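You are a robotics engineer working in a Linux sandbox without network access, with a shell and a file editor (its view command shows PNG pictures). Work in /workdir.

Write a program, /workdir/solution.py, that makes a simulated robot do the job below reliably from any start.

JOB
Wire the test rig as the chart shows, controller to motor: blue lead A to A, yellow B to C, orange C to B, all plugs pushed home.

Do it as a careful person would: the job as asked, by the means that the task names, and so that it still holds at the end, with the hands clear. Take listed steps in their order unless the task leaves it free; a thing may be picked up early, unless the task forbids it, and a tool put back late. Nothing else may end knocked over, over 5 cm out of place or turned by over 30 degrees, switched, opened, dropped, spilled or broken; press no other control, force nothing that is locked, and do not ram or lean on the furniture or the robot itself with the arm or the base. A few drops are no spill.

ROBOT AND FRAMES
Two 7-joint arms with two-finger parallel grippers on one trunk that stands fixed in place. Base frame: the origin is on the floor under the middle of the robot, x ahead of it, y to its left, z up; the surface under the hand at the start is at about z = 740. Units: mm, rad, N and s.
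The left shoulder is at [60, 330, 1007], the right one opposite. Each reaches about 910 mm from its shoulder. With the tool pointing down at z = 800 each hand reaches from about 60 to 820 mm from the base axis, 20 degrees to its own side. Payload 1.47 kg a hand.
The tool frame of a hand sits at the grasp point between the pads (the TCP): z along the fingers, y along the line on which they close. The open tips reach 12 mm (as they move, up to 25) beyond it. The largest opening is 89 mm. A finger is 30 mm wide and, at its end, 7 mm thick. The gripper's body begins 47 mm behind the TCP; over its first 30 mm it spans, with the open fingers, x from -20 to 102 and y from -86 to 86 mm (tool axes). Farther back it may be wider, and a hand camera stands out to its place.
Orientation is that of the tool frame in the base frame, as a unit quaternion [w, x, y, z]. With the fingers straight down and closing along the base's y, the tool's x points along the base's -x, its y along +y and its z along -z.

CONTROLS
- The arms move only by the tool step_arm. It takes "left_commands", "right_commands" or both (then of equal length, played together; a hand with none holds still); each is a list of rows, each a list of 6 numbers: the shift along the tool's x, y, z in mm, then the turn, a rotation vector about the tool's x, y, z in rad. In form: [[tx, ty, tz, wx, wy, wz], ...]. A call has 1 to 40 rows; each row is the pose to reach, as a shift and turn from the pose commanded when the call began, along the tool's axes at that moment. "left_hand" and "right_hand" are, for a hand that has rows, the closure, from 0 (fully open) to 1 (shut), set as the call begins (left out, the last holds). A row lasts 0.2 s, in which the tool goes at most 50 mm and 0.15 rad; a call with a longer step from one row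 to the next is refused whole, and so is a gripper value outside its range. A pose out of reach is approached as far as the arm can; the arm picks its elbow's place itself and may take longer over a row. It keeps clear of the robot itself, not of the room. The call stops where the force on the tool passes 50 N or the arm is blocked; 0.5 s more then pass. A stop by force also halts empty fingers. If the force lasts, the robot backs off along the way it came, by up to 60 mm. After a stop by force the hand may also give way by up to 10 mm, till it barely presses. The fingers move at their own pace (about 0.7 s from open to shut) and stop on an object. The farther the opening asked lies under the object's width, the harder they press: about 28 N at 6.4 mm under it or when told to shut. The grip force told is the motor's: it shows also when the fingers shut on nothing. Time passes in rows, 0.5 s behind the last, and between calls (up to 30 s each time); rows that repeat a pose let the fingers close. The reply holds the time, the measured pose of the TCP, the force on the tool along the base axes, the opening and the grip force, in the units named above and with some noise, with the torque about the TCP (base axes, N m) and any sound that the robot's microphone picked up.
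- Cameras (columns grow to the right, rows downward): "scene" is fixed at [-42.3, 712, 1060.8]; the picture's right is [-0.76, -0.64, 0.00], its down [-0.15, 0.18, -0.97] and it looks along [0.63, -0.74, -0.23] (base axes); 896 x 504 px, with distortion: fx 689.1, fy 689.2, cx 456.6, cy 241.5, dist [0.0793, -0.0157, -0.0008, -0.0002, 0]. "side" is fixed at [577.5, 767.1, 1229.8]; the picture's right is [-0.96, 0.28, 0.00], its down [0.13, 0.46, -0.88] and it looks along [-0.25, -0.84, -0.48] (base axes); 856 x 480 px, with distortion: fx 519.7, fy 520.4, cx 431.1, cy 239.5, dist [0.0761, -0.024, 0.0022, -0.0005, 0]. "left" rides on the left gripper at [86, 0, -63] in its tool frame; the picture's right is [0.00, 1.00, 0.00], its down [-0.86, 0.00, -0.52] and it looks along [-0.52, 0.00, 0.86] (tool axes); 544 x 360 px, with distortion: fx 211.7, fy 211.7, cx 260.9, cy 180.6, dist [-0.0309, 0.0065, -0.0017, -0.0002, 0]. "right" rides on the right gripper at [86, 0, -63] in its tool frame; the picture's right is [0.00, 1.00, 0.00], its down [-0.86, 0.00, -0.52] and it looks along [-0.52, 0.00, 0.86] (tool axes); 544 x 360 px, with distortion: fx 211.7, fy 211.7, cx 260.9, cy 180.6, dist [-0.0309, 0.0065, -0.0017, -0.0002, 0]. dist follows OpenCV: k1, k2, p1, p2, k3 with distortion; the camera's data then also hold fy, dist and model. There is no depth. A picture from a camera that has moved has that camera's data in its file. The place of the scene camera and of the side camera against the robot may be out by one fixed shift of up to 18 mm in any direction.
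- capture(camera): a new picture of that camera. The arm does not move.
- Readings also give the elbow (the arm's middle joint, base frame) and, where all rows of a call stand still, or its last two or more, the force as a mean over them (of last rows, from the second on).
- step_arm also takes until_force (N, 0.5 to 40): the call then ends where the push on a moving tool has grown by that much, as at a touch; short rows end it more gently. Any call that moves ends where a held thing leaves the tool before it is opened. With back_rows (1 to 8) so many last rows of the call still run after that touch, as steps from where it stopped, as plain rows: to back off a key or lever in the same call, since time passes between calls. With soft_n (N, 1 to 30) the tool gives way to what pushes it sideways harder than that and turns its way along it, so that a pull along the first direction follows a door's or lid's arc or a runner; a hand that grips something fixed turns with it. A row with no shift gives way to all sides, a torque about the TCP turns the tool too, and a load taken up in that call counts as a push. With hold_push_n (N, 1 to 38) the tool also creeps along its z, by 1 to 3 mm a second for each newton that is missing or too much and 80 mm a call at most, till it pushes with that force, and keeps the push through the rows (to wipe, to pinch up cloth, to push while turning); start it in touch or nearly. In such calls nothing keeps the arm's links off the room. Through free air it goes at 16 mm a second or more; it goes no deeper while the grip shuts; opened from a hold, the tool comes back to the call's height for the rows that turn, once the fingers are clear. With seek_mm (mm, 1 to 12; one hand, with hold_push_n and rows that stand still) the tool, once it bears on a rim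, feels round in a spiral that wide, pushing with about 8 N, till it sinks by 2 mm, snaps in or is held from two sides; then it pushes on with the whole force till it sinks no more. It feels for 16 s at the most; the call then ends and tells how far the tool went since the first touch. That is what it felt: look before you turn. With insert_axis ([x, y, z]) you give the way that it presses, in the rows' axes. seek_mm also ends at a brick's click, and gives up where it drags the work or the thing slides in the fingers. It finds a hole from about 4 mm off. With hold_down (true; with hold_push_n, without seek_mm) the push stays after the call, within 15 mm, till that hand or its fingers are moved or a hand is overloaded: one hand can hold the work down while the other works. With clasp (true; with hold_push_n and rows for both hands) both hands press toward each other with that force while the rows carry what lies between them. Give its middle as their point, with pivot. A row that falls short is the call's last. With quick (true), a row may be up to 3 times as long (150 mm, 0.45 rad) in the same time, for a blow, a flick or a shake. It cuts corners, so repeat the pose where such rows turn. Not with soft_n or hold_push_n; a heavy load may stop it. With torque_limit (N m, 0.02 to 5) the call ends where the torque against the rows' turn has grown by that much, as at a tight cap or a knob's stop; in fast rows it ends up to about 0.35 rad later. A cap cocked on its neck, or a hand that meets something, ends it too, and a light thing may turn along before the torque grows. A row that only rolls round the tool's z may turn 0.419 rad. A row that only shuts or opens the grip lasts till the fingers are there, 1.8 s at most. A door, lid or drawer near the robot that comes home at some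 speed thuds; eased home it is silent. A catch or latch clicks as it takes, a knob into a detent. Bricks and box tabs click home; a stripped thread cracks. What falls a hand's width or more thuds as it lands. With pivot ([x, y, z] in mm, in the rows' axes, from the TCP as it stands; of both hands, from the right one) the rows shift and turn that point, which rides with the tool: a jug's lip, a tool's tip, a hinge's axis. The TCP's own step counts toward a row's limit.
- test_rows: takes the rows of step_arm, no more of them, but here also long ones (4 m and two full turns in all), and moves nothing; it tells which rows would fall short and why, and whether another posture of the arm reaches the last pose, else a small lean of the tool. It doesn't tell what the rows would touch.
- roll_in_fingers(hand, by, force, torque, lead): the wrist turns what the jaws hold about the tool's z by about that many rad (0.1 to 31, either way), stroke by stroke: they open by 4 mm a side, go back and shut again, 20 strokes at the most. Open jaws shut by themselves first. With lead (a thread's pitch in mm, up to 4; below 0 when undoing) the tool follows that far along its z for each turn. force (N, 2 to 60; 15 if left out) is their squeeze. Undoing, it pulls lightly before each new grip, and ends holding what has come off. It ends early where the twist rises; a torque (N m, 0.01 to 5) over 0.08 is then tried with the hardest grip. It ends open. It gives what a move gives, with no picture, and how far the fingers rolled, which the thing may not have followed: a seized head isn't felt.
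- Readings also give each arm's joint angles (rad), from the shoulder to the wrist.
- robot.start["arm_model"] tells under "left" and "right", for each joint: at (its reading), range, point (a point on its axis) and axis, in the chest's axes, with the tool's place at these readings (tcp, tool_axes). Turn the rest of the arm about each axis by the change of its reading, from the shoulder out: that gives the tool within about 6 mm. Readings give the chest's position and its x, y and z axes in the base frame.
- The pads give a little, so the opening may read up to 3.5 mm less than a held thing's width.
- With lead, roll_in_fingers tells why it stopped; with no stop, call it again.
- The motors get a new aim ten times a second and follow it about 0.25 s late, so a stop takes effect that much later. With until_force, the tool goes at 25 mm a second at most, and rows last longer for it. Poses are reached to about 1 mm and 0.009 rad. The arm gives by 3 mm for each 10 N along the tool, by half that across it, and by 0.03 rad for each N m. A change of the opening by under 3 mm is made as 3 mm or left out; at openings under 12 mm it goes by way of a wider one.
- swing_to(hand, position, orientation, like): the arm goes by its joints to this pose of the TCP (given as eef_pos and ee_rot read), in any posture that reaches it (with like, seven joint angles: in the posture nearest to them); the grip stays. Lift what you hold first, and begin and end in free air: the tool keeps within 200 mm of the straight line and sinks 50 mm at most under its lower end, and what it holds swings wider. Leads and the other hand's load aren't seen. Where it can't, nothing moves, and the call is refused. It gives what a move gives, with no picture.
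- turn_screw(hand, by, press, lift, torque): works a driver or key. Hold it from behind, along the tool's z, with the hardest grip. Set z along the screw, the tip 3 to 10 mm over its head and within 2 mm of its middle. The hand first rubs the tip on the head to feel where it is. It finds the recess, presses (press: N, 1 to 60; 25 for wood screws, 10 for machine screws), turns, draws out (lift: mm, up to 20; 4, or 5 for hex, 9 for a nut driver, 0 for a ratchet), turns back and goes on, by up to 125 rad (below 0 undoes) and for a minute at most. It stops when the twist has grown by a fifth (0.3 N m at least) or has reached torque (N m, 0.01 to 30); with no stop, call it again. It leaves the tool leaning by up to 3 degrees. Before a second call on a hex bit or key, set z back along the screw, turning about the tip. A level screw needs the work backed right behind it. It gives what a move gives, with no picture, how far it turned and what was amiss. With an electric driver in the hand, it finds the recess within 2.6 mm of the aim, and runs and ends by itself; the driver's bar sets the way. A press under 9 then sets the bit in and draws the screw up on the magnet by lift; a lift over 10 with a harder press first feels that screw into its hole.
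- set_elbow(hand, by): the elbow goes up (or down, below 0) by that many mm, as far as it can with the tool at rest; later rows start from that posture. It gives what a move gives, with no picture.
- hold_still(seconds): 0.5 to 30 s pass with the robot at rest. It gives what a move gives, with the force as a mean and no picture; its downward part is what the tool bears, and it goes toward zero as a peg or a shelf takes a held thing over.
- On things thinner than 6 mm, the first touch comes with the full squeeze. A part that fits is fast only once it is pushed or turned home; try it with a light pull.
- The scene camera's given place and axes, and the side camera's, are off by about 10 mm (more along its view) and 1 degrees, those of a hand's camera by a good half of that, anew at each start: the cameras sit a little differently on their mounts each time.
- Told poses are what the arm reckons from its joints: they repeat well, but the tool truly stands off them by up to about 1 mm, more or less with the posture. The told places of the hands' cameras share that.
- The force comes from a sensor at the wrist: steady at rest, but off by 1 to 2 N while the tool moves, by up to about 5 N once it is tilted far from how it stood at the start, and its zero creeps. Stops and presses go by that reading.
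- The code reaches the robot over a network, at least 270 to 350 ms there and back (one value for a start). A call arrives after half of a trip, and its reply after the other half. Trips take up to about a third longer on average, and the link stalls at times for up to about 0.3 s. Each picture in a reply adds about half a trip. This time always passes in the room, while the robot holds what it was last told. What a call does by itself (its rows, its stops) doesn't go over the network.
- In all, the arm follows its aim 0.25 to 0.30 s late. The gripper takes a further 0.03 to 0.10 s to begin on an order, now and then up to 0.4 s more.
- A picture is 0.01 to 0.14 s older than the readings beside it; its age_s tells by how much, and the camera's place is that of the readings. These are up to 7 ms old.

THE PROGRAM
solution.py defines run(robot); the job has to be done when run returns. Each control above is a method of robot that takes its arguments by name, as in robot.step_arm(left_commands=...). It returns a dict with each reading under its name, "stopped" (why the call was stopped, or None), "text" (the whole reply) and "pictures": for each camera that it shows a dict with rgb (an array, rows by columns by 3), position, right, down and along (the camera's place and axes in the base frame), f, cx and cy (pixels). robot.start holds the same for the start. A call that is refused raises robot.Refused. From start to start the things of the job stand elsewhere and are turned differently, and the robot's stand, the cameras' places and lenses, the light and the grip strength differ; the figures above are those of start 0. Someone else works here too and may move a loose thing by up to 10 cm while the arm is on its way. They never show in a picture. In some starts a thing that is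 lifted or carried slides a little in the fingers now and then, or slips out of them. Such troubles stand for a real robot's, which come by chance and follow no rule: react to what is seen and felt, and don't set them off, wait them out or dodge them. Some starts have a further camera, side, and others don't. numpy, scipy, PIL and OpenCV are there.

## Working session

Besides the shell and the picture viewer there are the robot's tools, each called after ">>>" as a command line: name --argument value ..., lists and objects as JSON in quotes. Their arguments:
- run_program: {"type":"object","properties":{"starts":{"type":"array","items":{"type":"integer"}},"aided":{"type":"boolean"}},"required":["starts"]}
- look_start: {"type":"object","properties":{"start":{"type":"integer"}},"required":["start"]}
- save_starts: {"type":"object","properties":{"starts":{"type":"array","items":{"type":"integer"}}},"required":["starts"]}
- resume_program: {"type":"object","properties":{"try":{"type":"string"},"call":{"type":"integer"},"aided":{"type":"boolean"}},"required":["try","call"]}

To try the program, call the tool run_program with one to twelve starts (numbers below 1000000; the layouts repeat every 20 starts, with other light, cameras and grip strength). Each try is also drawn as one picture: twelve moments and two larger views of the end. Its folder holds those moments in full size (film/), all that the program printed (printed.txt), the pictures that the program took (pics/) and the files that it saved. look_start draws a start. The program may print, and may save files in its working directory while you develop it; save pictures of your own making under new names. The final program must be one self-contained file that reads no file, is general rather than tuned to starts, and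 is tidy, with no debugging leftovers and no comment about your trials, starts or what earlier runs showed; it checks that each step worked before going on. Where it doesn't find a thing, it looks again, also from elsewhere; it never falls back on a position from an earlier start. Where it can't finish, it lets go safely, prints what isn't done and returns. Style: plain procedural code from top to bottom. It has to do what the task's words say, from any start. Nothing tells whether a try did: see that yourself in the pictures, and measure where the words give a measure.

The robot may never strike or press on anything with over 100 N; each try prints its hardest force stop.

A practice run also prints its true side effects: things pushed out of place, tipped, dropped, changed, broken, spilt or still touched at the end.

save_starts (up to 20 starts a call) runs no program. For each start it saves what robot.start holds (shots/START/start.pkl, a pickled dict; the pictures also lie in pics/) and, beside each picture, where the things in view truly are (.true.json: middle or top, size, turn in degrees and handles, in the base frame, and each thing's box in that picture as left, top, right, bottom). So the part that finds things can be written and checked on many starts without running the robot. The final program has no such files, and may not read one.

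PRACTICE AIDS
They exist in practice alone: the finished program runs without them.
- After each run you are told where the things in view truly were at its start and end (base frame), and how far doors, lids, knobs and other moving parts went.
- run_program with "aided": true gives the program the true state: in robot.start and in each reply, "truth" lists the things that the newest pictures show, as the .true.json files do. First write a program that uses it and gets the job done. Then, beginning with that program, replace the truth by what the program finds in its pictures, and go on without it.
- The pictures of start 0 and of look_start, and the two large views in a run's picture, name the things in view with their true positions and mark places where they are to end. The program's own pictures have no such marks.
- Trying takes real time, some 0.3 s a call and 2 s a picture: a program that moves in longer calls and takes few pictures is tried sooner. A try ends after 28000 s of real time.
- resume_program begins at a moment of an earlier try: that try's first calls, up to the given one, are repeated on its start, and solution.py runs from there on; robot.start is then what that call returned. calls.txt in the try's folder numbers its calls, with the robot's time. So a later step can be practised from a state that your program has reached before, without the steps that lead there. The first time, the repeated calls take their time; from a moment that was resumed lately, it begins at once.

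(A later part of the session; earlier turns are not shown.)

View /workdir/runs/009_start3/film.png

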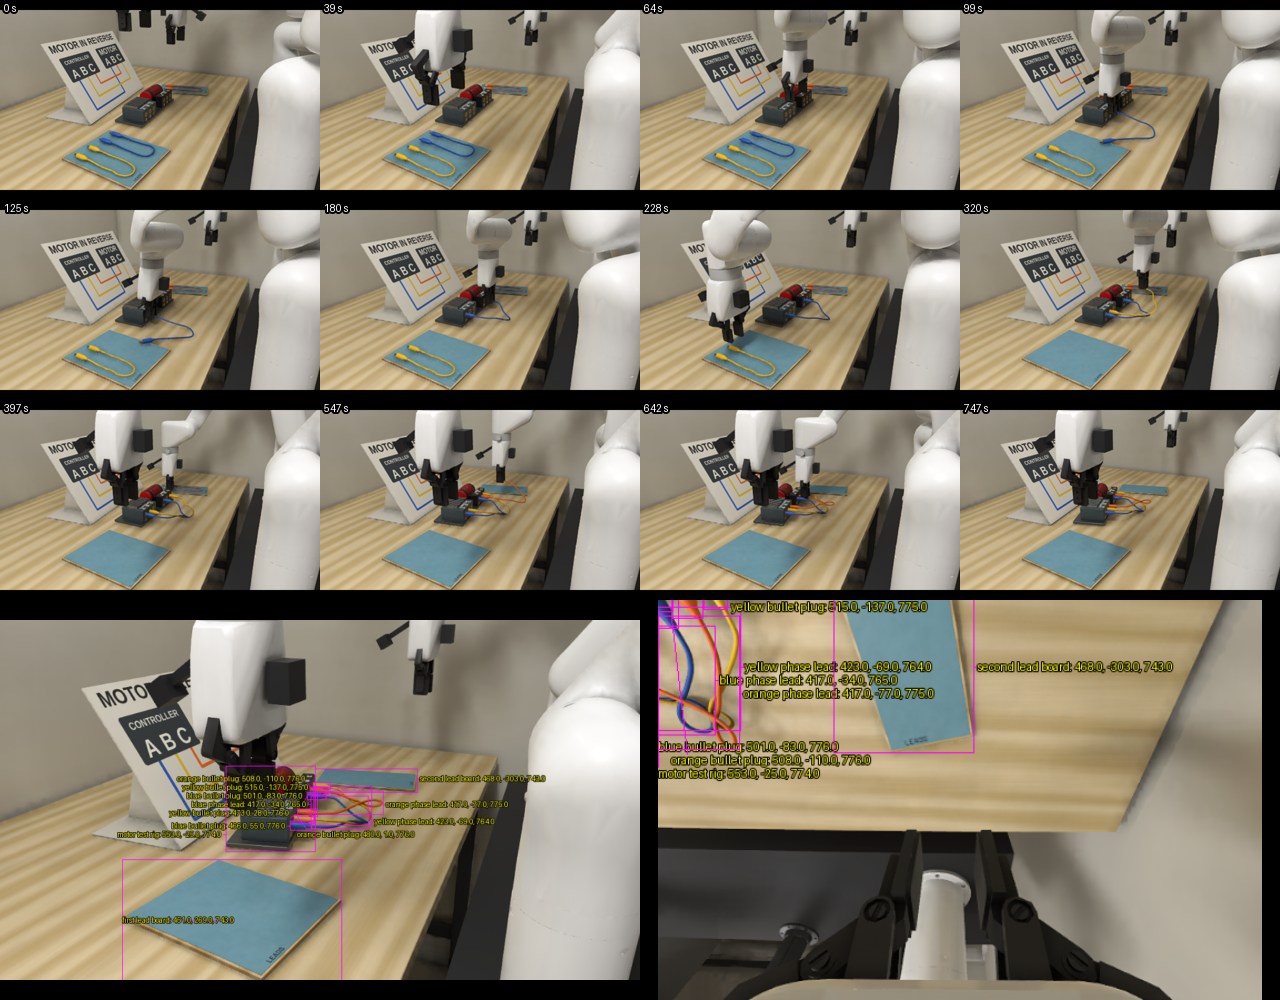

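```bash
cd /workdir && cat p1_base.py && cat p2_see.py
```

```text
"""Wire the motor test rig: blue A to A, yellow B to C, orange C to B.

Lengths are in mm and angles in degrees. A frame is [x, y, z, yaw]. The rig's frame lies
midway between its two socket rows, x pointing into the sockets. A plug's pose is
[x, y, z, yaw, pitch] of its middle, x pointing along the pin.
"""
import cv2
import numpy as np
from scipy.optimize import least_squares
from scipy.spatial.transform import Rotation

LEADS = {"blue": ("controller A", "motor A"), "yellow": ("controller B", "motor C"),
         "orange": ("controller C", "motor B")}
TABLE_Z = 740.0
TABLE_MIDDLE = np.array([520.0, 0.0, TABLE_Z + 36.0, 0.0])
SOCKET_Z = TABLE_Z + 36.0
SOCKET_Y = {"controller A": 100, "controller B": 72, "controller C": 44,
            "motor A": -44, "motor B": -72, "motor C": -100}
LETTER_X, LETTER_Z = 6.3, 20.0
STROKES = {
    "A": [(-37, 54), (-5, -52), (5, -52), (37, 54), (29, 28), (-29, 28)],
    "B": [(-31, -1), (15, -1), (29, -13), (29, -33), (13, -45), (-31, -45), (-31, 45), (15, 45),
          (31, 32), (31, 12), (15, -1)],
    "C": [(31, -26), (22, -40), (0, -46), (-22, -40), (-31, -22), (-31, 22), (-22, 40), (0, 46),
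          (22, 40), (31, 26)]}
PIN_TIP = 23.3
FACE_X, HOME_X = -1.2, -14.5
GRIP_X, GRIP_Z = 7.0, 20.0
REACH = 700.0
CARRY_Z = SOCKET_Z + 65.0
HUE = {"blue": 221, "yellow": 45, "orange": 19}
WOOD = np.array([222.0, 194.0, 149.0], np.float32)
SIDE = {"left": 1, "right": -1}
UP = np.array([0.0, 0.0, 1.0])
state = {}


# Geometry

def wrap(angle):
    return (angle + 180.0) % 360.0 - 180.0


def heading(yaw, pitch=0.0):
    yaw, pitch = np.broadcast_arrays(np.radians(yaw), np.radians(pitch))
    return np.stack([np.cos(yaw) * np.cos(pitch), np.sin(yaw) * np.cos(pitch), np.sin(pitch)], -1)


def bearing(v):
    return np.degrees(np.arctan2(v[1], v[0]))


def place(frame, x, y, z=0.0):
    """Base coordinates of a point given in a frame."""
    x, y, z = (np.asarray(v, float)[..., None] for v in (x, y, z))
    return frame[:3] + x * heading(frame[3]) + y * heading(frame[3] + 90) + z * UP


def local(frame, point):
    """Frame coordinates of a point given in the base frame."""
    return (point[..., :3] - frame[:3]) @ np.array([heading(frame[3]), heading(frame[3] + 90), UP]).T


# Arms

def tool_axes(yaw, pitch=0.0):
    """Fingers down, with the hand's camera standing out toward yaw and raised by pitch."""
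    return np.array([heading(yaw, pitch), heading(yaw - 90), heading(yaw, pitch - 90)]).T


def rotation(hand):
    w, x, y, z = state["reading"][hand + "_ee_rot"]
    return Rotation.from_quat([x, y, z, w]).as_matrix()


def tool(hand):
    return np.r_[state["reading"][hand + "_eef_pos"], bearing(rotation(hand)[:, 0])]


def azimuth(hand, point):
    return bearing(np.asarray(point[:2]) - [60.0, 330.0 * SIDE[hand]])


def span(hand, point):
    return np.linalg.norm(point[..., :2] - [60.0, 330.0 * SIDE[hand]], axis=-1)


def holding(hand):
    return 10.0 < state["reading"][hand + "_finger_gap"] < 15.0


def wrench(hand):
    return np.array([state["reading"][hand + "_ft_force"], state["reading"][hand + "_torque"]], float)


def row(hand, way, axes):
    """The command for a shift along the base axes that ends with the tool in the given axes."""
    return np.r_[rotation(hand).T @ way, Rotation.from_matrix(rotation(hand).T @ axes).as_rotvec()]


def step(robot, hand, rows, gap=None, **options):
    options[hand + "_commands"] = np.array(rows, float).tolist()
    if gap is not None:
        options[hand + "_hand"] = 1.0 - gap / 89.0
    state["reading"] = robot.step_arm(**options)
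    state["snapped"] |= "snap" in str(state["reading"].get("heard"))
    return state["reading"]


def move(robot, hand, target, yaw, pitch=0.0, stride=35.0, **options):
    """Go straight to a pose, turning the way round that the wrist allows. False if stopped."""
    for _ in range(6):
        here, axes = tool(hand), rotation(hand)
        wrist = SIDE[hand] * np.degrees(state["reading"][hand + "_joint angles"][6])
        sweep = azimuth(hand, target) - azimuth(hand, here)
        turn = wrap(wrist + yaw - here[3] - sweep) - wrist + sweep
        way, lean = target - here[:3], pitch - np.degrees(np.arcsin(axes[2, 0]))
        count = np.ceil(max(1, np.linalg.norm(way) / stride, np.hypot(turn, 2 * lean) / 7.0))
        parts = np.arange(1, min(count, 24) + 1) / count
        rows = [row(hand, way * t, tool_axes(here[3] + turn * t, pitch - lean * (1 - t))) for t in parts]
        if step(robot, hand, rows + rows[-1:], **options)["stopped"]:
            return False
        if parts[-1] == 1:
            break
    return True


def shift(robot, hand, way, stride=20.0, **options):
    """Move the tool by a vector without turning it. False if stopped."""
    count = int(np.clip(np.ceil(np.linalg.norm(way) / stride), 1, 39))
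    rows = [row(hand, way * k / count, rotation(hand)) for k in range(1, count + 1)]
    return not step(robot, hand, rows + rows[-1:], **options)["stopped"]


def set_fingers(robot, hand, gap):
    step(robot, hand, np.zeros((4, 6)), gap)


def swing(robot, hand, target, yaw):
    """Go to a pose with the arm in one upright plane, so that the elbow stays tucked in."""
    side, toward = SIDE[hand], azimuth(hand, target)
    x, y, z, w = Rotation.from_matrix(tool_axes(yaw)).as_quat()
    like = [-side * np.radians(toward), 0, 0, 2.2, 0, 0.9, side * np.radians(wrap(yaw - toward))]
    state["reading"] = robot.swing_to(hand=hand, position=[float(v) for v in target],
                                      orientation=[float(v) for v in (w, x, y, z)], like=[float(v) for v in like])


# Pictures

def balanced(rgb):
    """The picture with the colour cast taken out, judged by the wooden top."""
    rgb = rgb.astype(np.float32)
    hue, saturation, value = cv2.split(cv2.cvtColor(rgb, cv2.COLOR_RGB2HSV))
    wood = (np.abs(hue - 40) < 18) & (np.abs(saturation - 0.37) < 0.2) & (value > 80)
    return rgb * WOOD / np.median(rgb[wood], 0) if wood.mean() > 0.03 else rgb


def look(robot, hand):
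    picture = robot.capture(camera=hand)["pictures"][hand]
    return dict(picture, hand=hand, rgb=balanced(picture["rgb"]))


def camera(picture, mount=None):
    """Place and axes of a hand's camera, corrected by how it sits on its mount."""
    mount = state["mount"][picture["hand"]] if mount is None else mount
    axes = np.array([picture["right"], picture["down"], picture["along"]], float).T
    return picture["position"] + axes @ mount[:3], axes @ Rotation.from_rotvec(np.radians(mount[3:])).as_matrix()


def project(picture, points, mount=None):
    eye, axes = camera(picture, mount)
    seen = (points - eye) @ axes
    x, y = (np.clip(seen[..., k] / np.maximum(seen[..., 2], 1.0), -3, 3) for k in (0, 1))
    r = x * x + y * y
    k1, k2, p1, p2, k3 = picture["dist"]
    radial = 1 + r * (k1 + r * (k2 + r * k3))
    u = (x * radial + 2 * p1 * x * y + p2 * (r + 2 * x * x)) * picture["f"] + picture["cx"]
    v = (y * radial + 2 * p2 * x * y + p1 * (r + 2 * y * y)) * picture["fy"] + picture["cy"]
    return np.stack([u, v], -1)


def sample(image, pixels):
    return cv2.remap(image, pixels.astype(np.float32), None, cv2.INTER_LINEAR)


def plan_grid(half_x, half_y, grain):
    """Coordinates of a top view, with x growing upward and y to the left."""
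    nx, ny = int(round(half_x / grain)), int(round(half_y / grain))
    return -grain * np.mgrid[-nx:nx + 1, -ny:ny + 1]


# Finding the rig by the letters that stand over its sockets

def letter_scores(top, letter, grain):
    glyph = np.zeros((161, 201), np.float32)
    cv2.polylines(glyph, [np.array(STROKES[letter], np.int32) + (100, 80)], False, 1.0, 20)
    glyph[:25] = glyph[-25:] = 0
    xs, ys = plan_grid(6, 8, grain)
    pattern = sample(cv2.GaussianBlur(glyph, (0, 0), 3 + 4 * grain), np.stack([100 - 10 * ys, 80 - 10 * xs], -1))
    grit = np.float32(6) * (np.indices(top.shape).sum(0) % 2).astype(np.float32)
    scores = cv2.matchTemplate(top + grit, pattern, cv2.TM_CCOEFF_NORMED)
    return np.pad(scores, [(n // 2, n // 2) for n in pattern.shape])


def search_rig(picture, middle):
    """The rig's frame where all six letters match best, or None."""
    best, rig = 0.55, None
    xs, ys = plan_grid(160, 280, 1.0)
    grey = picture["rgb"].min(2)
    for z in SOCKET_Z + np.array([-8, 0, 8]):
        for yaw in middle[3] + np.arange(-40, 41, 4):
            frame = np.r_[middle[:2], z, yaw]
            top = sample(grey, project(picture, place(frame, xs + LETTER_X, ys, LETTER_Z)))
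            scores = {k: cv2.dilate(letter_scores(top, k, 1.0), np.ones((5, 3), np.uint8)) for k in STROKES}
            total = cv2.blur(sum(np.roll(scores[name[-1]], y, 1) for name, y in SOCKET_Y.items()) / 6, (3, 3))
            if total.max() > best:
                best, rig = total.max(), np.r_[place(frame, xs.flat[total.argmax()], ys.flat[total.argmax()]), yaw]
    note("search", best, rig)
    return rig


def find_letters(picture, rig, reach):
    """The socket's y and the pixel of each letter that is seen within reach of its place."""
    found = []
    xs, ys = plan_grid(reach + 6, reach + 8, 0.25)
    for name, y in SOCKET_Y.items():
        top = sample(picture["rgb"].min(2), project(picture, place(rig, xs + LETTER_X, ys + y, LETTER_Z)))
        scores = letter_scores(top, name[-1], 0.25)
        i, j = np.unravel_index(scores.argmax(), scores.shape)
        if scores[i, j] > 0.8 and max(abs(xs[i, j]), abs(ys[i, j])) < reach:
            dx, dy = (0.125 * (c - a) / (a - 2 * b + c - 1e-9) for a, b, c in (scores[i - 1:i + 2, j], scores[i, j - 1:j + 2]))
            found.append((y, project(picture, place(rig, xs[i, j] + dx + LETTER_X, ys[i, j] + dy + y, LETTER_Z)), scores[i, j]))
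    return found


def fit_rig(views, rig, mount, looseness):
    """The rig's frame and the camera's mount that best explain the letters seen."""
    def misfit(v):
        terms = [(v[4:7] - mount[:3]) / (25 * looseness), (v[7:] - mount[3:]) / (2.5 * looseness), [v[2] - SOCKET_Z]]
        terms += [project(picture, place(v, LETTER_X, y, LETTER_Z), v[4:]) - pixel
                  for picture, letters in views for y, pixel, _ in letters]
        return np.concatenate(terms)
    fit = least_squares(misfit, np.r_[rig, mount], loss="soft_l1", f_scale=0.5)
    return fit.x[:4], fit.x[4:], np.sqrt(np.mean(fit.fun[7:] ** 2))


# Finding plugs

def tint(picture, colour):
    hue, saturation, value = cv2.split(cv2.cvtColor(picture["rgb"], cv2.COLOR_RGB2HSV))
    return (np.clip(2 - np.abs(wrap(hue - HUE[colour])) / 7, 0, 1) * np.clip((saturation - 0.42) / 0.16, 0, 1)
            * (value > 25)).astype(np.float32)


def spot_plugs(picture, colour):
    """Score and rough frame of each plug of this colour, taken to lie on the table."""
    eye = camera(picture)[0]
    middle, reach = np.r_[eye[:2], TABLE_Z + 10, 0], 1.3 * (eye[2] - TABLE_Z)
    xs, ys = plan_grid(reach + 40, reach + 40, 1.5)
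    top = sample(tint(picture, colour), project(picture, place(middle, xs, ys)))
    u, v = plan_grid(39, 39, 1.5)
    yaws, scores = np.arange(-180, 180, 10), []
    for yaw in yaws:
        along, across, _ = np.moveaxis(local(np.r_[0, 0, 0, yaw], np.stack([u, v, 0 * u], -1)), -1, 0)
        across = np.abs(across)
        radius = np.interp(along, [-23, -17, -13, 12, 13], [2.2, 4.2, 6.2, 6.2, 2.5])
        parts = [(0.85, (across < radius - 0.7) & (along > -20) & (along < 11)),
                 (0.15, (across < 2) & (along > -32) & (along < -20)),
                 (-0.8, (across > radius + 3) & (across < radius + 7) & (along > -30) & (along < 23)),
                 (-0.4, (across < 4) & (along > 27) & (along < 38))]
        scores.append(cv2.filter2D(top, -1, sum(weight * part / part.sum() for weight, part in parts)))
    best = np.max(scores, 0) * (np.hypot(xs, ys) < reach)
    peaks = np.argwhere((best == cv2.dilate(best, np.ones((15, 15), np.uint8))) & (best > 0.6))
    peaks = sorted(peaks, key=lambda peak: -best[tuple(peak)])[:6]
    return [(best[i, j], np.r_[place(middle, xs[i, j], ys[i, j]), yaws[np.argmax([s[i, j] for s in scores])]])
            for i, j in peaks]


# Stretches of a plug's outline from tip to tail, each from a first to a last value of: place along the
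# plug, radius, how far round the rim it lies, and slope of the surface; then the number of samples.
OUTLINE = [((23.3, 2.4, 1, 0), (22.4, 2.5, 0, 0), 5), ((22.4, 2.5, 0, 0), (18, 2.5, 0, 0), 3),
           ((12, 6.2, 0.87, 0), (12, 6.2, 0, 0), 10), ((11, 6.2, 0, 0), (-12, 6.2, 0, 0), 8),
           ((-13, 6.2, -0.3, 0), (-13, 6.2, -0.8, 0), 4), ((-13, 6.2, 0, -0.57), (-16.5, 4.2, 0, -0.57), 4),
           ((-18, 3.9, 0, -0.2), (-23.5, 2.9, 0, -0.2), 4), ((-23.5, 2.9, -0.1, 0), (-23.5, 2.9, -0.6, 0), 2)]


def outline(picture, poses, offset, stretches=OUTLINE):
    """Pixels along both sides of the outline, for many poses of a plug at once."""
    rows = np.vstack([np.array(a) + np.outer((np.arange(n) + offset) / n, np.subtract(b, a)) for a, b, n in stretches])
    along, radius, rim, slope = rows.T
    axis = heading(poses[:, 3], poses[:, 4])[:, None]
    points = poses[:, None, :3] + along[:, None] * axis
    sight = points - camera(picture)[0]
    across = np.cross(axis, sight) + 1e-9
    lean = (sight * axis).sum(-1) / np.linalg.norm(across, axis=-1)
    across /= np.linalg.norm(across, axis=-1, keepdims=True)
    k = np.clip(rim + slope * np.abs(lean), -0.8, 1)
    points += (radius * k * np.sign(lean))[..., None] * np.cross(axis, across)
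    width = (radius * np.sqrt(1 - k * k))[..., None] * across
    return project(picture, points + width), project(picture, points - width)


def paleness(picture, colour, held):
    """An image that is low on a plug and its gold pin, and about 1 higher beside them."""
    if not held:
        return 1 - np.maximum(tint(picture, colour), tint(picture, "yellow"))
    least = picture["rgb"].min(2)
    for other in {"blue", "orange"} - {colour}:
        least = np.maximum(least, 80 * tint(picture, other))
    return 2 * least / (cv2.blur(cv2.dilate(least, np.ones((9, 9), np.uint8)), (15, 15)) + 50)


def outline_match(picture, pale, poses, reach, stretches):
    """How clearly the picture turns pale across the outline, from 0 to 1."""
    pale = cv2.GaussianBlur(pale, (0, 0), 0.5 * reach)
    total = 0
    for sign, a, b in zip((1, -1), outline(picture, poses, 0.5, stretches), outline(picture, poses, 0.6, stretches)):
        normal = (b - a)[..., ::-1] * [-sign, sign]
        normal *= reach / (np.linalg.norm(normal, axis=-1, keepdims=True) + 1e-9)
        rise = sample(pale, a + normal) - sample(pale, a - normal)
        total += np.tanh(2 * np.maximum(rise, 0)).mean(1) / 2
    return total


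def fit_plug(pictures, colour, guess, spread, held=False, stretches=OUTLINE):
    """The pose near a guess whose outline fits the pictures best, and how well it does."""
    random = np.random.default_rng(0)
    views = [(picture, paleness(picture, colour, held)) for picture in pictures]
    mean, covariance = np.zeros(5), np.eye(5)
    for reach in (4, 3, 3, 2.5, 2, 2, 1.5, 1.5, 1.2, 1.2, 1, 1):
        draws = random.multivariate_normal(mean, covariance, 800)
        offsets = draws * spread
        poses = np.c_[place(guess, *offsets.T[:3]), guess[3] + offsets[:, 3], offsets[:, 4]]
        match = np.mean([outline_match(picture, pale, poses, reach, stretches) for picture, pale in views], 0)
        best = np.argsort(match - 0.004 * (draws ** 2).sum(1))[-50:]
        mean, covariance = draws[best].mean(0), 1.5 * np.cov(draws[best].T)
    return poses[best].mean(0), match[best].mean()


def free_plugs(picture, colour):
    """Poses of the plugs of this colour that lie loose in the picture, the clearest first."""
    rig, found = state["rig"], []
    seated = [project(picture, place(rig, np.arange(-40, 0, 5), SOCKET_Y[name]))
              for name in LEADS[colour] if name in state["filled"]]
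    for score, frame in spot_plugs(picture, colour):
        x, y, _ = local(rig, frame)
        pixel = project(picture, frame[:3])
        if (x > 0 and abs(y) < 130) or (x > 150 and abs(y) < 230) or any(np.linalg.norm(s - pixel, axis=1).min() < 8 for s in seated):
            continue
        pose, match = fit_plug([picture], colour, frame, [3, 3, 2, 6, 3])
        if score + match > 1.2:
            found.append((score + match, pose))
    note("free", colour, [(round(float(s), 2), local(rig, p).round()) for s, p in found])
    return sorted(found, key=lambda item: -item[0])


def lying_plug(above, close, colour, plug):
    """The pose of a loose plug from two pictures; on top of leads it lies higher up the line of sight."""
    sight, fits = camera(above)[0] - plug[:3], []
    for height, tilt in ((0, 4), (5, 12), (15, 12), (25, 12)):
        guess = np.r_[plug[:3] + sight * height / sight[2], plug[3]]
        fits.append(fit_plug([above, close], colour, guess, [3, 2, 4, 3, tilt]))
        if fits[-1][1] > 0.72:
            break
    return max(fits, key=lambda fit: fit[1])


def held_plug(picture, colour, hand, reach=None):
    """Where the pin's tip is along the tool's axes, and the plug's pitch in the level hand."""
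    x, spread = (GRIP_X, [3, 1, 1.6, 2, 10]) if reach is None else (reach - PIN_TIP, [0.4, 1, 3, 2, 10])
    pose, match = fit_plug([picture], colour, np.r_[place(hand, x, 0, -GRIP_Z), hand[3]], spread, held=True)
    check_hand(picture["hand"], hand, pose, match)
    return tool_axes(hand[3]).T @ (pose[:3] + PIN_TIP * heading(pose[3], pose[4]) - hand[:3]), pose[4]


def seat_gap(picture, colour, name):
    """How far a plug of this colour stands out from home in a socket; None if there is none."""
    rig, y = state["rig"], SOCKET_Y[name]
    barrel = place(rig, *np.mgrid[-24:-10, y - 3:y + 4])
    if sample(tint(picture, colour), project(picture, barrel)).mean() < 0.6:
        return None
    pose, match = fit_plug([picture], colour, np.r_[place(rig, HOME_X - 2, y), rig[3]], [3, 1, 0.4, 2, 2], stretches=OUTLINE[3:])
    note("seat", name, local(rig, pose) - [HOME_X, y, 0], "match", match)
    return HOME_X - local(rig, pose)[0]


def clear_spot(picture, y):
    """A new place in front of the rig, near y and within reach, where no lead or board lies under the fingers."""
    rig = state["rig"]
    xs, ys = plan_grid(130, 200, 2.0)
    hue, saturation, _ = cv2.split(cv2.cvtColor(picture["rgb"], cv2.COLOR_RGB2HSV))
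    taken = np.max([tint(picture, colour) for colour in HUE] + [(np.abs(hue - 195) < 20) & (saturation > 0.3)], 0)
    clutter = sum(0.1 * (np.hypot(xs - x, ys - aside) < 30) for x, aside in state["spots"])
    for z in (TABLE_Z - SOCKET_Z + 3, -10):
        pixels = project(picture, place(rig, xs, ys, z))
        clutter += cv2.blur(sample(taken, pixels) + 1 - sample(np.ones_like(taken), pixels), (27, 23))
    stretch = np.maximum(span(picture["hand"], place(rig, xs, ys)) - (REACH - 30), 0)
    cost = np.hypot(xs + 45, ys - y) + 1500 * clutter + 50 * stretch
    best = np.where((xs < -45) & (xs > -100) & (np.abs(ys) < 180), cost, np.inf).argmin()
    note("spot", xs.flat[best], ys.flat[best], clutter.flat[best])
    state["spots"].append((xs.flat[best], ys.flat[best]))
    return place(rig, xs.flat[best], ys.flat[best], TABLE_Z + 6 - SOCKET_Z)
```

```bash
cd /workdir && cat p3_act.py && cat dbg.py && cat mk.sh && cat stats.py
```

```text
# Getting about

def rise(robot, hand, z):
    if tool(hand)[2] < z - 1:
        shift(robot, hand, UP * (z - tool(hand)[2]))


def let_go(robot, hand, gap):
    set_fingers(robot, hand, gap)
    rise(robot, hand, CARRY_Z)


def park(robot, hand):
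    rise(robot, hand, TABLE_Z + 170)
    target = np.array([360.0, 350.0 * SIDE[hand], TABLE_Z + 230])
    try:
        swing(robot, hand, target, 0.0)
    except robot.Refused:
        move(robot, hand, target, 0.0)


def travel(robot, hand, target, yaw, pitch=0.0, **options):
    """Go to a pose above the work, by way of the parking place if the elbow has swung out."""
    if abs(state["reading"][hand + "_joint angles"][2]) > 1 and not holding(hand):
        park(robot, hand)
    rise(robot, hand, min(target[2], CARRY_Z))
    return move(robot, hand, target, yaw, pitch, **options)


def choose_hand(robot, *points):
    """The hand that reaches these points best; the other one is parked."""
    def strain(hand):
        far = max(span(hand, point) for point in points)
        return far - 60 * (hand == state["hand"] and far < REACH - 30)
    return switch_to(robot, min(SIDE, key=strain))


def switch_to(robot, hand):
    if state["hand"] not in (hand, None):
        park(robot, state["hand"])
    state["hand"] = hand
    return hand


# Keeping track of the rig

def calibrate(robot, hand):
    """Look at the rig's letters from several poses, to place both the rig and the hand's camera."""
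    side, views, error = SIDE[hand], [], np.inf
    for x, y, z, turn in ((0, 0, 130, 0), (-10, 0, 110, -50), (-10, 0, 110, 100), (-85, 30, 110, 0),
                          (-30, -70, 70, 0), (-30, 70, 70, 0)):
        rig = state["rig"]
        travel(robot, hand, place(rig, x, y * side, z), rig[3] + turn * side, gap=89)
        picture = look(robot, hand)
        letters = find_letters(picture, rig, 9) if views else []
        if len(letters) < 3:
            rig, views = search_rig(picture, rig), []
            letters = [] if rig is None else find_letters(picture, rig, 6)
        if len(letters) < 3:
            return False
        views.append((picture, letters))
        state["rig"], state["mount"][hand], error = fit_rig(views, rig, np.zeros(6), 1.0)
    note("cal", hand, [len(v[1]) for v in views], state["rig"], state["mount"][hand], error)
    return len(views) > 4 and error < 0.6


def track_rig(picture, rig):
    """Bring the rig's frame up to date from a picture. False if the rig is not near the given frame."""
    letters = find_letters(picture, rig, 12)
    if len(letters) < 3:
        note("RIG LOST", len(letters))
        return False
    rig, _, error = fit_rig([(picture, letters)], rig, state["mount"][picture["hand"]], 1e-4)
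    check_rig(letters, rig, error)
    if error < 1:
        state["rig"] = rig
    return error < 1


def look_for_rig(robot, hand):
    for x, y in ((-50, 0), (10, 0), (-50, 120), (-50, -120), (-140, 0)):
        travel(robot, hand, place(state["rig"], x, y, 150), state["rig"][3])
        picture = look(robot, hand)
        rig = search_rig(picture, state["rig"])
        if rig is not None and track_rig(picture, rig):
            return True
    return False


def get_bearings(robot):
    """Find the rig and calibrate both hands' cameras on it."""
    for hand in SIDE:
        picture = robot.start["pictures"][hand]
        rig = search_rig(dict(picture, hand=hand, rgb=balanced(picture["rgb"])), TABLE_MIDDLE)
        if rig is not None:
            break
    for hand in SIDE:
        park(robot, hand)
    state["rig"], seen = (TABLE_MIDDLE, False) if rig is None else (rig, True)
    for hand in ("right", "left"):
        switch_to(robot, hand)
        for _ in range(4):
            seen = (seen or look_for_rig(robot, hand)) and calibrate(robot, hand)
            if seen:
                break
        else:
            return False
    return True


# Handling plugs

def find_plug(robot, colour, hint):
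    """Look for the lead's loose plugs, first near the hint, and give the one nearest to the rig."""
    rig = state["rig"]
    views = [(30, 300, 130), (30, -300, 130), (-70, 0, 130), (-70, 190, 130), (-70, -190, 130),
             (-170, 0, 200), (40, 330, 300), (40, -290, 300)]
    for x, y, z in ([] if hint is None else [(hint[0] - 20, hint[1], 130)]) + views:
        target = place(rig, x, y, z)
        hand = choose_hand(robot, target)
        travel(robot, hand, target, rig[3], gap=29)
        found = free_plugs(look(robot, hand), colour)
        if found:
            clear = [pose for score, pose in found if score > found[0][0] - 0.25]
            return min(clear, key=lambda pose: abs(local(rig, pose)[1]))
    return None


def pick_up(robot, hand, colour, plug, gap):
    """Take a loose plug by its barrel, with the pin toward the hand's camera."""
    for _ in range(4):
        travel(robot, hand, place(plug, -70, 0, 95), plug[3], gap=gap)
        above = look(robot, hand)
        near = [pose for _, pose in free_plugs(above, colour)]
        if not near:
            return False
        aimed, plug = plug, min(near, key=lambda pose: np.linalg.norm(pose[:2] - plug[:2]))
        if np.linalg.norm(plug[:2] - aimed[:2]) > 20 or abs(wrap(plug[3] - aimed[3])) > 25:
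            note("PLUG MOVED", local(aimed, plug), wrap(plug[3] - aimed[3]))
            continue
        move(robot, hand, place(plug, -GRIP_X, 0, 62), plug[3], until_force=10)
        seen, match = lying_plug(above, look(robot, hand), colour, plug)
        check_table(colour, seen, match)
        if match > 0.55:
            break
    else:
        return False
    if not move(robot, hand, place(seen, -GRIP_X, 0, GRIP_Z + 7), seen[3], until_force=6):
        return False
    hanging = shift(robot, hand, -UP * 12, stride=1.5, until_force=4)
    note("touch", local(seen, tool(hand)), "HANGING" * hanging)
    if local(seen, tool(hand))[2] > GRIP_Z + 3.5:
        return False
    shift(robot, hand, UP * (4.0 if hanging else 0.8))
    set_fingers(robot, hand, 0)
    return holding(hand)


def lift_clear(robot, hand):
    """Draw the held plug back from the sockets, if it is there, and lift it to carrying height."""
    x, y, z = local(state["rig"], tool(hand))
    if x > -50 and abs(y) < 115 and z > 5:
        shift(robot, hand, heading(state["rig"][3]) * (-55 - x), stride=5)
    rise(robot, hand, CARRY_Z)


def lay_down(robot, hand, y):
    """Put the held plug on a clear part of the table in front of the rig."""
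    rig = state["rig"]
    lift_clear(robot, hand)
    move(robot, hand, tool(hand)[:3], rig[3])
    spot = clear_spot(look(robot, hand), y) - GRIP_X * heading(rig[3])
    if holding(hand):
        move(robot, hand, np.r_[spot[:2], CARRY_Z], rig[3], stride=20)
        if move(robot, hand, spot + UP * (GRIP_Z + 25), rig[3], until_force=8):
            shift(robot, hand, -UP * 28, stride=2, until_force=5)
        note("laid", tool(hand)[2] - spot[2])
    let_go(robot, hand, 26)


def carry(robot, hand, name):
    """Bring the held plug in front of its socket, and give a picture of both; None if that fails."""
    for _ in range(3):
        lift_clear(robot, hand)
        rig, y = state["rig"], SOCKET_Y[name]
        aside = local(rig, tool(hand))[1]
        for stop in [np.sign(aside) * 160] * int(abs(aside) > 170) + [y]:
            target = place(rig, -60, stop, CARRY_Z - SOCKET_Z)
            if not holding(hand) or span(hand, target) > REACH - 20:
                return None
            move(robot, hand, target, rig[3], stride=20)
        if holding(hand) and track_rig(look(robot, hand), rig):
            move(robot, hand, place(state["rig"], -54, y, GRIP_Z), state["rig"][3], until_force=12)
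            picture = look(robot, hand)
            if holding(hand) and track_rig(picture, state["rig"]):
                return picture
        if not holding(hand) or not look_for_rig(robot, hand):
            return None
    return None


def measure_pin(robot, hand, colour, name, picture):
    """The pin's tip in the tool's axes and the plug's pitch; None if it sits too crooked to go in."""
    rig, y, seen_from = state["rig"], SOCKET_Y[name], tool(hand)
    tip, pitch = held_plug(picture, colour, seen_from)
    if not -24 < pitch < 16:
        return None
    # The picture gives the direction of the tip, and a touch on the bare face above the socket its distance.
    move(robot, hand, place(rig, -8, y, 13) - tool_axes(rig[3]) @ tip, rig[3], until_force=8)
    if shift(robot, hand, heading(rig[3]) * 17, stride=1, until_force=3.5) or not holding(hand):
        return None
    reach = FACE_X - local(rig, tool(hand))[0]
    note("reach", reach - tip[0])
    shift(robot, hand, heading(rig[3]) * -5)
    tip, pitch = held_plug(picture, colour, seen_from, reach)
    return (tip, pitch) if -20 < pitch < 13 else None


def pin_depth(hand, tip):
    return local(state["rig"], tool(hand)[:3] + rotation(hand) @ tip)[0]


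def press(robot, hand, grip, advance):
    """Take one step along the socket, and give the push.

    The arm bends under load, so the step also gives way to the side force and the bending moment on the pin.
    """
    inward = heading(state["rig"][3])
    force, torque = wrench(hand) - grip["unloaded"]
    moment = torque - np.cross(rotation(hand) @ grip["tip"] - 4 * inward, force) / 1000
    grip["axes"] = Rotation.from_rotvec(0.08 * moment).as_matrix() @ grip["axes"]
    step(robot, hand, [row(hand, advance * inward + 0.2 * (force - inward * (inward @ force)), grip["axes"])] * 3)
    check_push(hand, grip)
    return -inward @ (wrench(hand) - grip["unloaded"])[0]


def ease_off(robot, hand, grip):
    for _ in range(5):
        force = (wrench(hand) - grip["unloaded"])[0]
        if np.linalg.norm(force) < 3:
            break
        press(robot, hand, grip, 0.4 * heading(state["rig"][3]) @ force)


def start_pin(robot, hand, grip):
    """Set the pin into the socket's mouth, feeling round for it if the pin lands on the rim."""
    for _ in range(8):
        push = press(robot, hand, grip, 2.5)
        if push > 8 or pin_depth(hand, grip["tip"]) > 3 or not holding(hand):
            break
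    if pin_depth(hand, grip["tip"]) < 2 and holding(hand):
        ease_off(robot, hand, grip)
        inward = rotation(hand).T @ heading(state["rig"][3])
        step(robot, hand, np.zeros((3, 6)), hold_push_n=9, seek_mm=5, insert_axis=inward.tolist())
        note("SEEK", pin_depth(hand, grip["tip"]))
    if pin_depth(hand, grip["tip"]) >= 2 and holding(hand):
        return True
    ease_off(robot, hand, grip)
    return False


def push_home(robot, hand, grip):
    """Push harder step by step till the plug snaps in, and a little more till it bottoms."""
    steps_past_snap = 0
    for _ in range(24):
        push = press(robot, hand, grip, 2.0)
        steps_past_snap += state["snapped"]
        if steps_past_snap > 3 or push > 40 or pin_depth(hand, grip["tip"]) > 13 or not holding(hand):
            break
    ease_off(robot, hand, grip)


def plug_in(robot, hand, colour, name):
    """Carry the held plug to its socket and push it in. False if the pin never got into the socket."""
    for _ in range(2):
        picture = carry(robot, hand, name)
        if picture is None:
            return False
        pin = measure_pin(robot, hand, colour, name, picture)
        if pin is None:
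            continue
        rig, (tip, pitch) = state["rig"], pin
        lean = -min(pitch, 10)
        axes = tool_axes(rig[3], lean)
        move(robot, hand, place(rig, -4, SOCKET_Y[name]) - axes @ tip, rig[3], lean, stride=8)
        grip, state["snapped"] = {"tip": tip, "axes": axes, "unloaded": wrench(hand)}, False
        if start_pin(robot, hand, grip):
            push_home(robot, hand, grip)
            return True
    return False


def push_again(robot, hand, name, gap):
    """Take hold of a plug that hangs in its socket, and push it home."""
    rig, state["snapped"] = state["rig"], False
    target = place(rig, HOME_X - gap - GRIP_X, SOCKET_Y[name], GRIP_Z)
    move(robot, hand, target + UP * 45, rig[3], gap=20)
    grip = {"tip": np.array([GRIP_X + PIN_TIP, 0, GRIP_Z]), "axes": tool_axes(rig[3]), "unloaded": wrench(hand)}
    if move(robot, hand, target, rig[3], until_force=6):
        set_fingers(robot, hand, 0)
        push_home(robot, hand, grip)
    let_go(robot, hand, 20)


def inspect(robot, hand, colour, name):
    """Look down on a socket, and give how far its plug stands out from home; None if it is empty."""
    for _ in range(3):
        travel(robot, hand, place(state["rig"], -85, SOCKET_Y[name], 65), state["rig"][3], 18, gap=29)
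        picture = look(robot, hand)
        if track_rig(picture, state["rig"]):
            return seat_gap(picture, colour, name)
        look_for_rig(robot, hand)
    return None


def secure(robot, colour, name, snapped):
    """Note whether the socket's plug is home, after pushing again on one that is not."""
    hand = choose_hand(robot, place(state["rig"], -20, SOCKET_Y[name]))
    for pushes_left in (2, 1, 0):
        gap = inspect(robot, hand, colour, name)
        if gap is None:
            state["filled"].pop(name, None)
            return
        state["filled"][name] = gap < (3.0 if snapped else 1.5)
        if state["filled"][name] or not pushes_left:
            return
        note("AGAIN", gap)
        push_again(robot, hand, name, gap)
        snapped = state["snapped"]


def wire_lead(robot, colour):
    """Plug in the lead's loose ends, the socket on the lead's own side first."""
    hint, misses = None, 0
    for _ in range(12):
        open_ends = [name for name in LEADS[colour] if name not in state["filled"]]
        plug = find_plug(robot, colour, hint) if open_ends else None
        if plug is None:
            return
        hint = local(state["rig"], plug)
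        name = min(open_ends, key=lambda end: abs(SOCKET_Y[end] - hint[1]))
        hand = choose_hand(robot, plug, place(state["rig"], -20, SOCKET_Y[name]))
        note("==", colour, name, hand)
        gap = (29, 20, 40)[misses % 3]
        if not pick_up(robot, hand, colour, plug, gap):
            note("MISSED")
            misses += 1
            let_go(robot, hand, gap)
        elif plug_in(robot, hand, colour, name):
            let_go(robot, hand, 20)
            secure(robot, colour, name, state["snapped"])
            hint = (-70, np.sign(SOCKET_Y[name]) * 190 * (name in state["filled"]))
        else:
            note("REGRASP" if holding(hand) else "DROPPED")
            if holding(hand):
                lay_down(robot, hand, SOCKET_Y[name])
            hint = local(state["rig"], tool(hand))


def unfinished():
    return [colour + " lead in " + name for colour in LEADS for name in LEADS[colour] if not state["filled"].get(name)]


def wire_rig(robot):
    """Wire the leads in order, look all plugs over, and go round again while something is amiss."""
    for _ in range(3):
        for colour in LEADS:
            wire_lead(robot, colour)
        colours = {name: colour for colour in LEADS for name in LEADS[colour]}
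        for name in sorted(state["filled"], key=lambda end: -SIDE[state["hand"]] * SOCKET_Y[end]):
            secure(robot, colours[name], name, state["filled"][name])
        if not unfinished() or not look_for_rig(robot, state["hand"]):
            return


def run(robot):
    state.update(reading=robot.start, mount={hand: np.zeros(6) for hand in SIDE}, hand=None, snapped=False,
                 filled={}, spots=[])
    try:
        if get_bearings(robot):
            wire_rig(robot)
        else:
            print("The rig was not found.")
    except robot.Refused as refusal:
        print("A move was refused:", refusal)
    hand = state["hand"]
    if hand is not None and holding(hand):
        shift(robot, hand, -UP * (tool(hand)[2] - TABLE_Z), until_force=5)
        let_go(robot, hand, 20)
    switch_to(robot, None)
    print("Not done: " + ", ".join(unfinished()) if unfinished() else "All six plugs are home.")

import pickle, time, traceback, sys
NOTES = []
def say(*a):
    NOTES.append(" ".join(str(v) for v in a))
np.set_printoptions(precision=2, suppress=True, linewidth=220)
def note(*a):
    say("%6.1f" % state["reading"]["time_s"], *[round(float(v), 2) if isinstance(v, (float, np.floating)) else v for v in a])
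def true_plug(point):
    plugs = [t for t in SPY[0].truth or [] if "bullet" in t["name"]]
    return min(plugs, key=lambda t: np.linalg.norm(t["centre"] - point[:3])) if plugs else None
def check_table(colour, plug, match):
    t = true_plug(plug)
    note("table", colour, "at", local(state["rig"], plug), "yaw", wrap(plug[3] - state["rig"][3]), "pitch", plug[4], "match", match, *([] if t is None else ["| TRUE off", local(plug, np.array(t["centre"])), wrap(t["yaw"] + 90 - plug[3]), t["tilt"] - 90]))
def check_hand(hand, T, plug, match):
    t = true_plug(plug)
    note("hand", hand, local(T, plug), "pitch", plug[4], "match", match, "gap", state["reading"][hand + "_finger_gap"], *([] if t is None else ["| TRUE", local(T, np.array(t["centre"])), t["tilt"] - 90]))
def check_rig(letters, rig, error):
    if np.linalg.norm(rig - state["rig"]) > 1 or error > 0.3:
        note("rig", len(letters), local(state["rig"], rig), rig[3] - state["rig"][3], error)
def check_push(hand, grip):
    z = np.r_[0, 0, 0, state["rig"][3]]; tip = grip["tip"]
    force, torque = wrench(hand) - grip["unloaded"]
    R = rotation(hand); q = local(state["rig"], tool(hand)[:3] + R @ tip)
    moment = torque - np.cross(R @ tip - 4 * heading(z[3]), force) / 1000
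    q[1] -= min(SOCKET_Y.values(), key=lambda y: abs(y - q[1]))
    note("   push", q.round(1), "F", local(z, force).round(1), "M", local(z, moment), "ypr", np.array([tool(hand)[3] - z[3], np.degrees(R[2, 0]), np.degrees(R[2, 1])]).round(1), "SNAP" if state["snapped"] else "")
CAP = 650
SPY = [None]
class Spy:
    def __init__(self, robot):
        self.robot, self.start, self.Refused, self.log, self.truth = robot, robot.start, robot.Refused, [], None
    def __getattr__(self, name):
        def call(**kw):
            if len(self.log) > CAP: raise RuntimeError("call cap")
            r = getattr(self.robot, name)(**kw)
            if name != "test_rows":
                self.log.append((name, kw, dict(r), {h: m.copy() for h, m in state.get("mount", {}).items()}, state.get("rig")))
            if name == "capture": self.truth = r.get("truth")
            odd = [l for l in r["text"].split("\n") if not l.startswith(("left_", "right_", "chest", "time_s", "taken", "left joints", "right joints", "stops so far"))]
            odd = [l for l in odd if "as much as was asked" not in l]
            if odd and name != "test_rows": say("   [%d %s t=%s] %s" % (len(self.log), name, r.get("time_s"), odd))
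            return r
        return call
main_run = run
def run(robot):
    spy = Spy(robot)
    state.clear(); NOTES.clear()
    SPY[0] = spy
    try:
        main_run(spy)
    except Exception:
        print(traceback.format_exc())
    finally:
        el = np.array([r[2]["right_elbow"] + r[2]["left_elbow"] for r in spy.log[1:] if "right_elbow" in r[2]] or [[0] * 6])
        print("calls", len(spy.log), "min right elbow y", el[:, 1].min(), "max left elbow y", el[:, 4].max())
        pickle.dump(spy.log, open("log.pkl", "wb"))
        open("notes.txt", "w").write("\n".join(NOTES) + "\n")
        print(" | ".join(l.strip()[:70] for l in NOTES if any(k in l for k in ("MISSED", "DROPPED", "REGRASP", "AGAIN", "LOST", "MOVED", "SEEK", "HANGING")))[:900])
cd /workdir; cat p1_base.py p2_see.py p3_act.py dbg.py > solution.py; python -c "import solution"
import sys,re
for run in sys.argv[1:]:
    print(run); cur=None
    for l in open(f'runs/{run}/notes.txt'):
        m=re.search(r'push \[(.*?)\] F \[(.*?)\]',l)
        if '==' in l or 'AGAIN' in l:
            if cur: print('   ',cur)
            cur=l.strip()[:40].ljust(36)+'|'; sn=False; pk=0; n=0
        elif m and cur:
            d=float(m.group(1).split()[0]); f=-float(m.group(2).split()[0])
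            if 'SNAP' in l:
                if not sn: cur+=' peak %.0f SNAP'%pk; sn=True
                n+=1
                if n<=4: cur+=' %.1f:%.0f'%(d,f)
            else: pk=max(pk,f)
        elif cur and re.search(r'hand (left|right)',l) and 'reach' in prev: cur+=' p%.0f'%float(l.split('pitch')[1].split()[0])+('/'+l.split()[-1] if 'TRUE' in l else '')
        elif cur and ' rig ' in l and len(cur)<150: cur+=' R'+re.sub(r'\s+',' ',l[l.index('['):l.rindex(' ')])
        elif cur and 'seat' in l and 'seat' not in cur: cur+=(' peak %.0f NOSNAP'%pk if not sn else '')+' seat %.1f'%-float(l.split('[')[1].split()[0])
        elif cur and re.search('MISSED|DROPPED|REGRASP|SEEK|LOST|MOVED|LEVEL|SNAG',l): cur+=' '+re.search('MISSED|DROPPED|REGRASP|SEEK|LOST|MOVED|LEVEL|SNAG',l).group(0)
        prev=l
    print('   ',cur)
```

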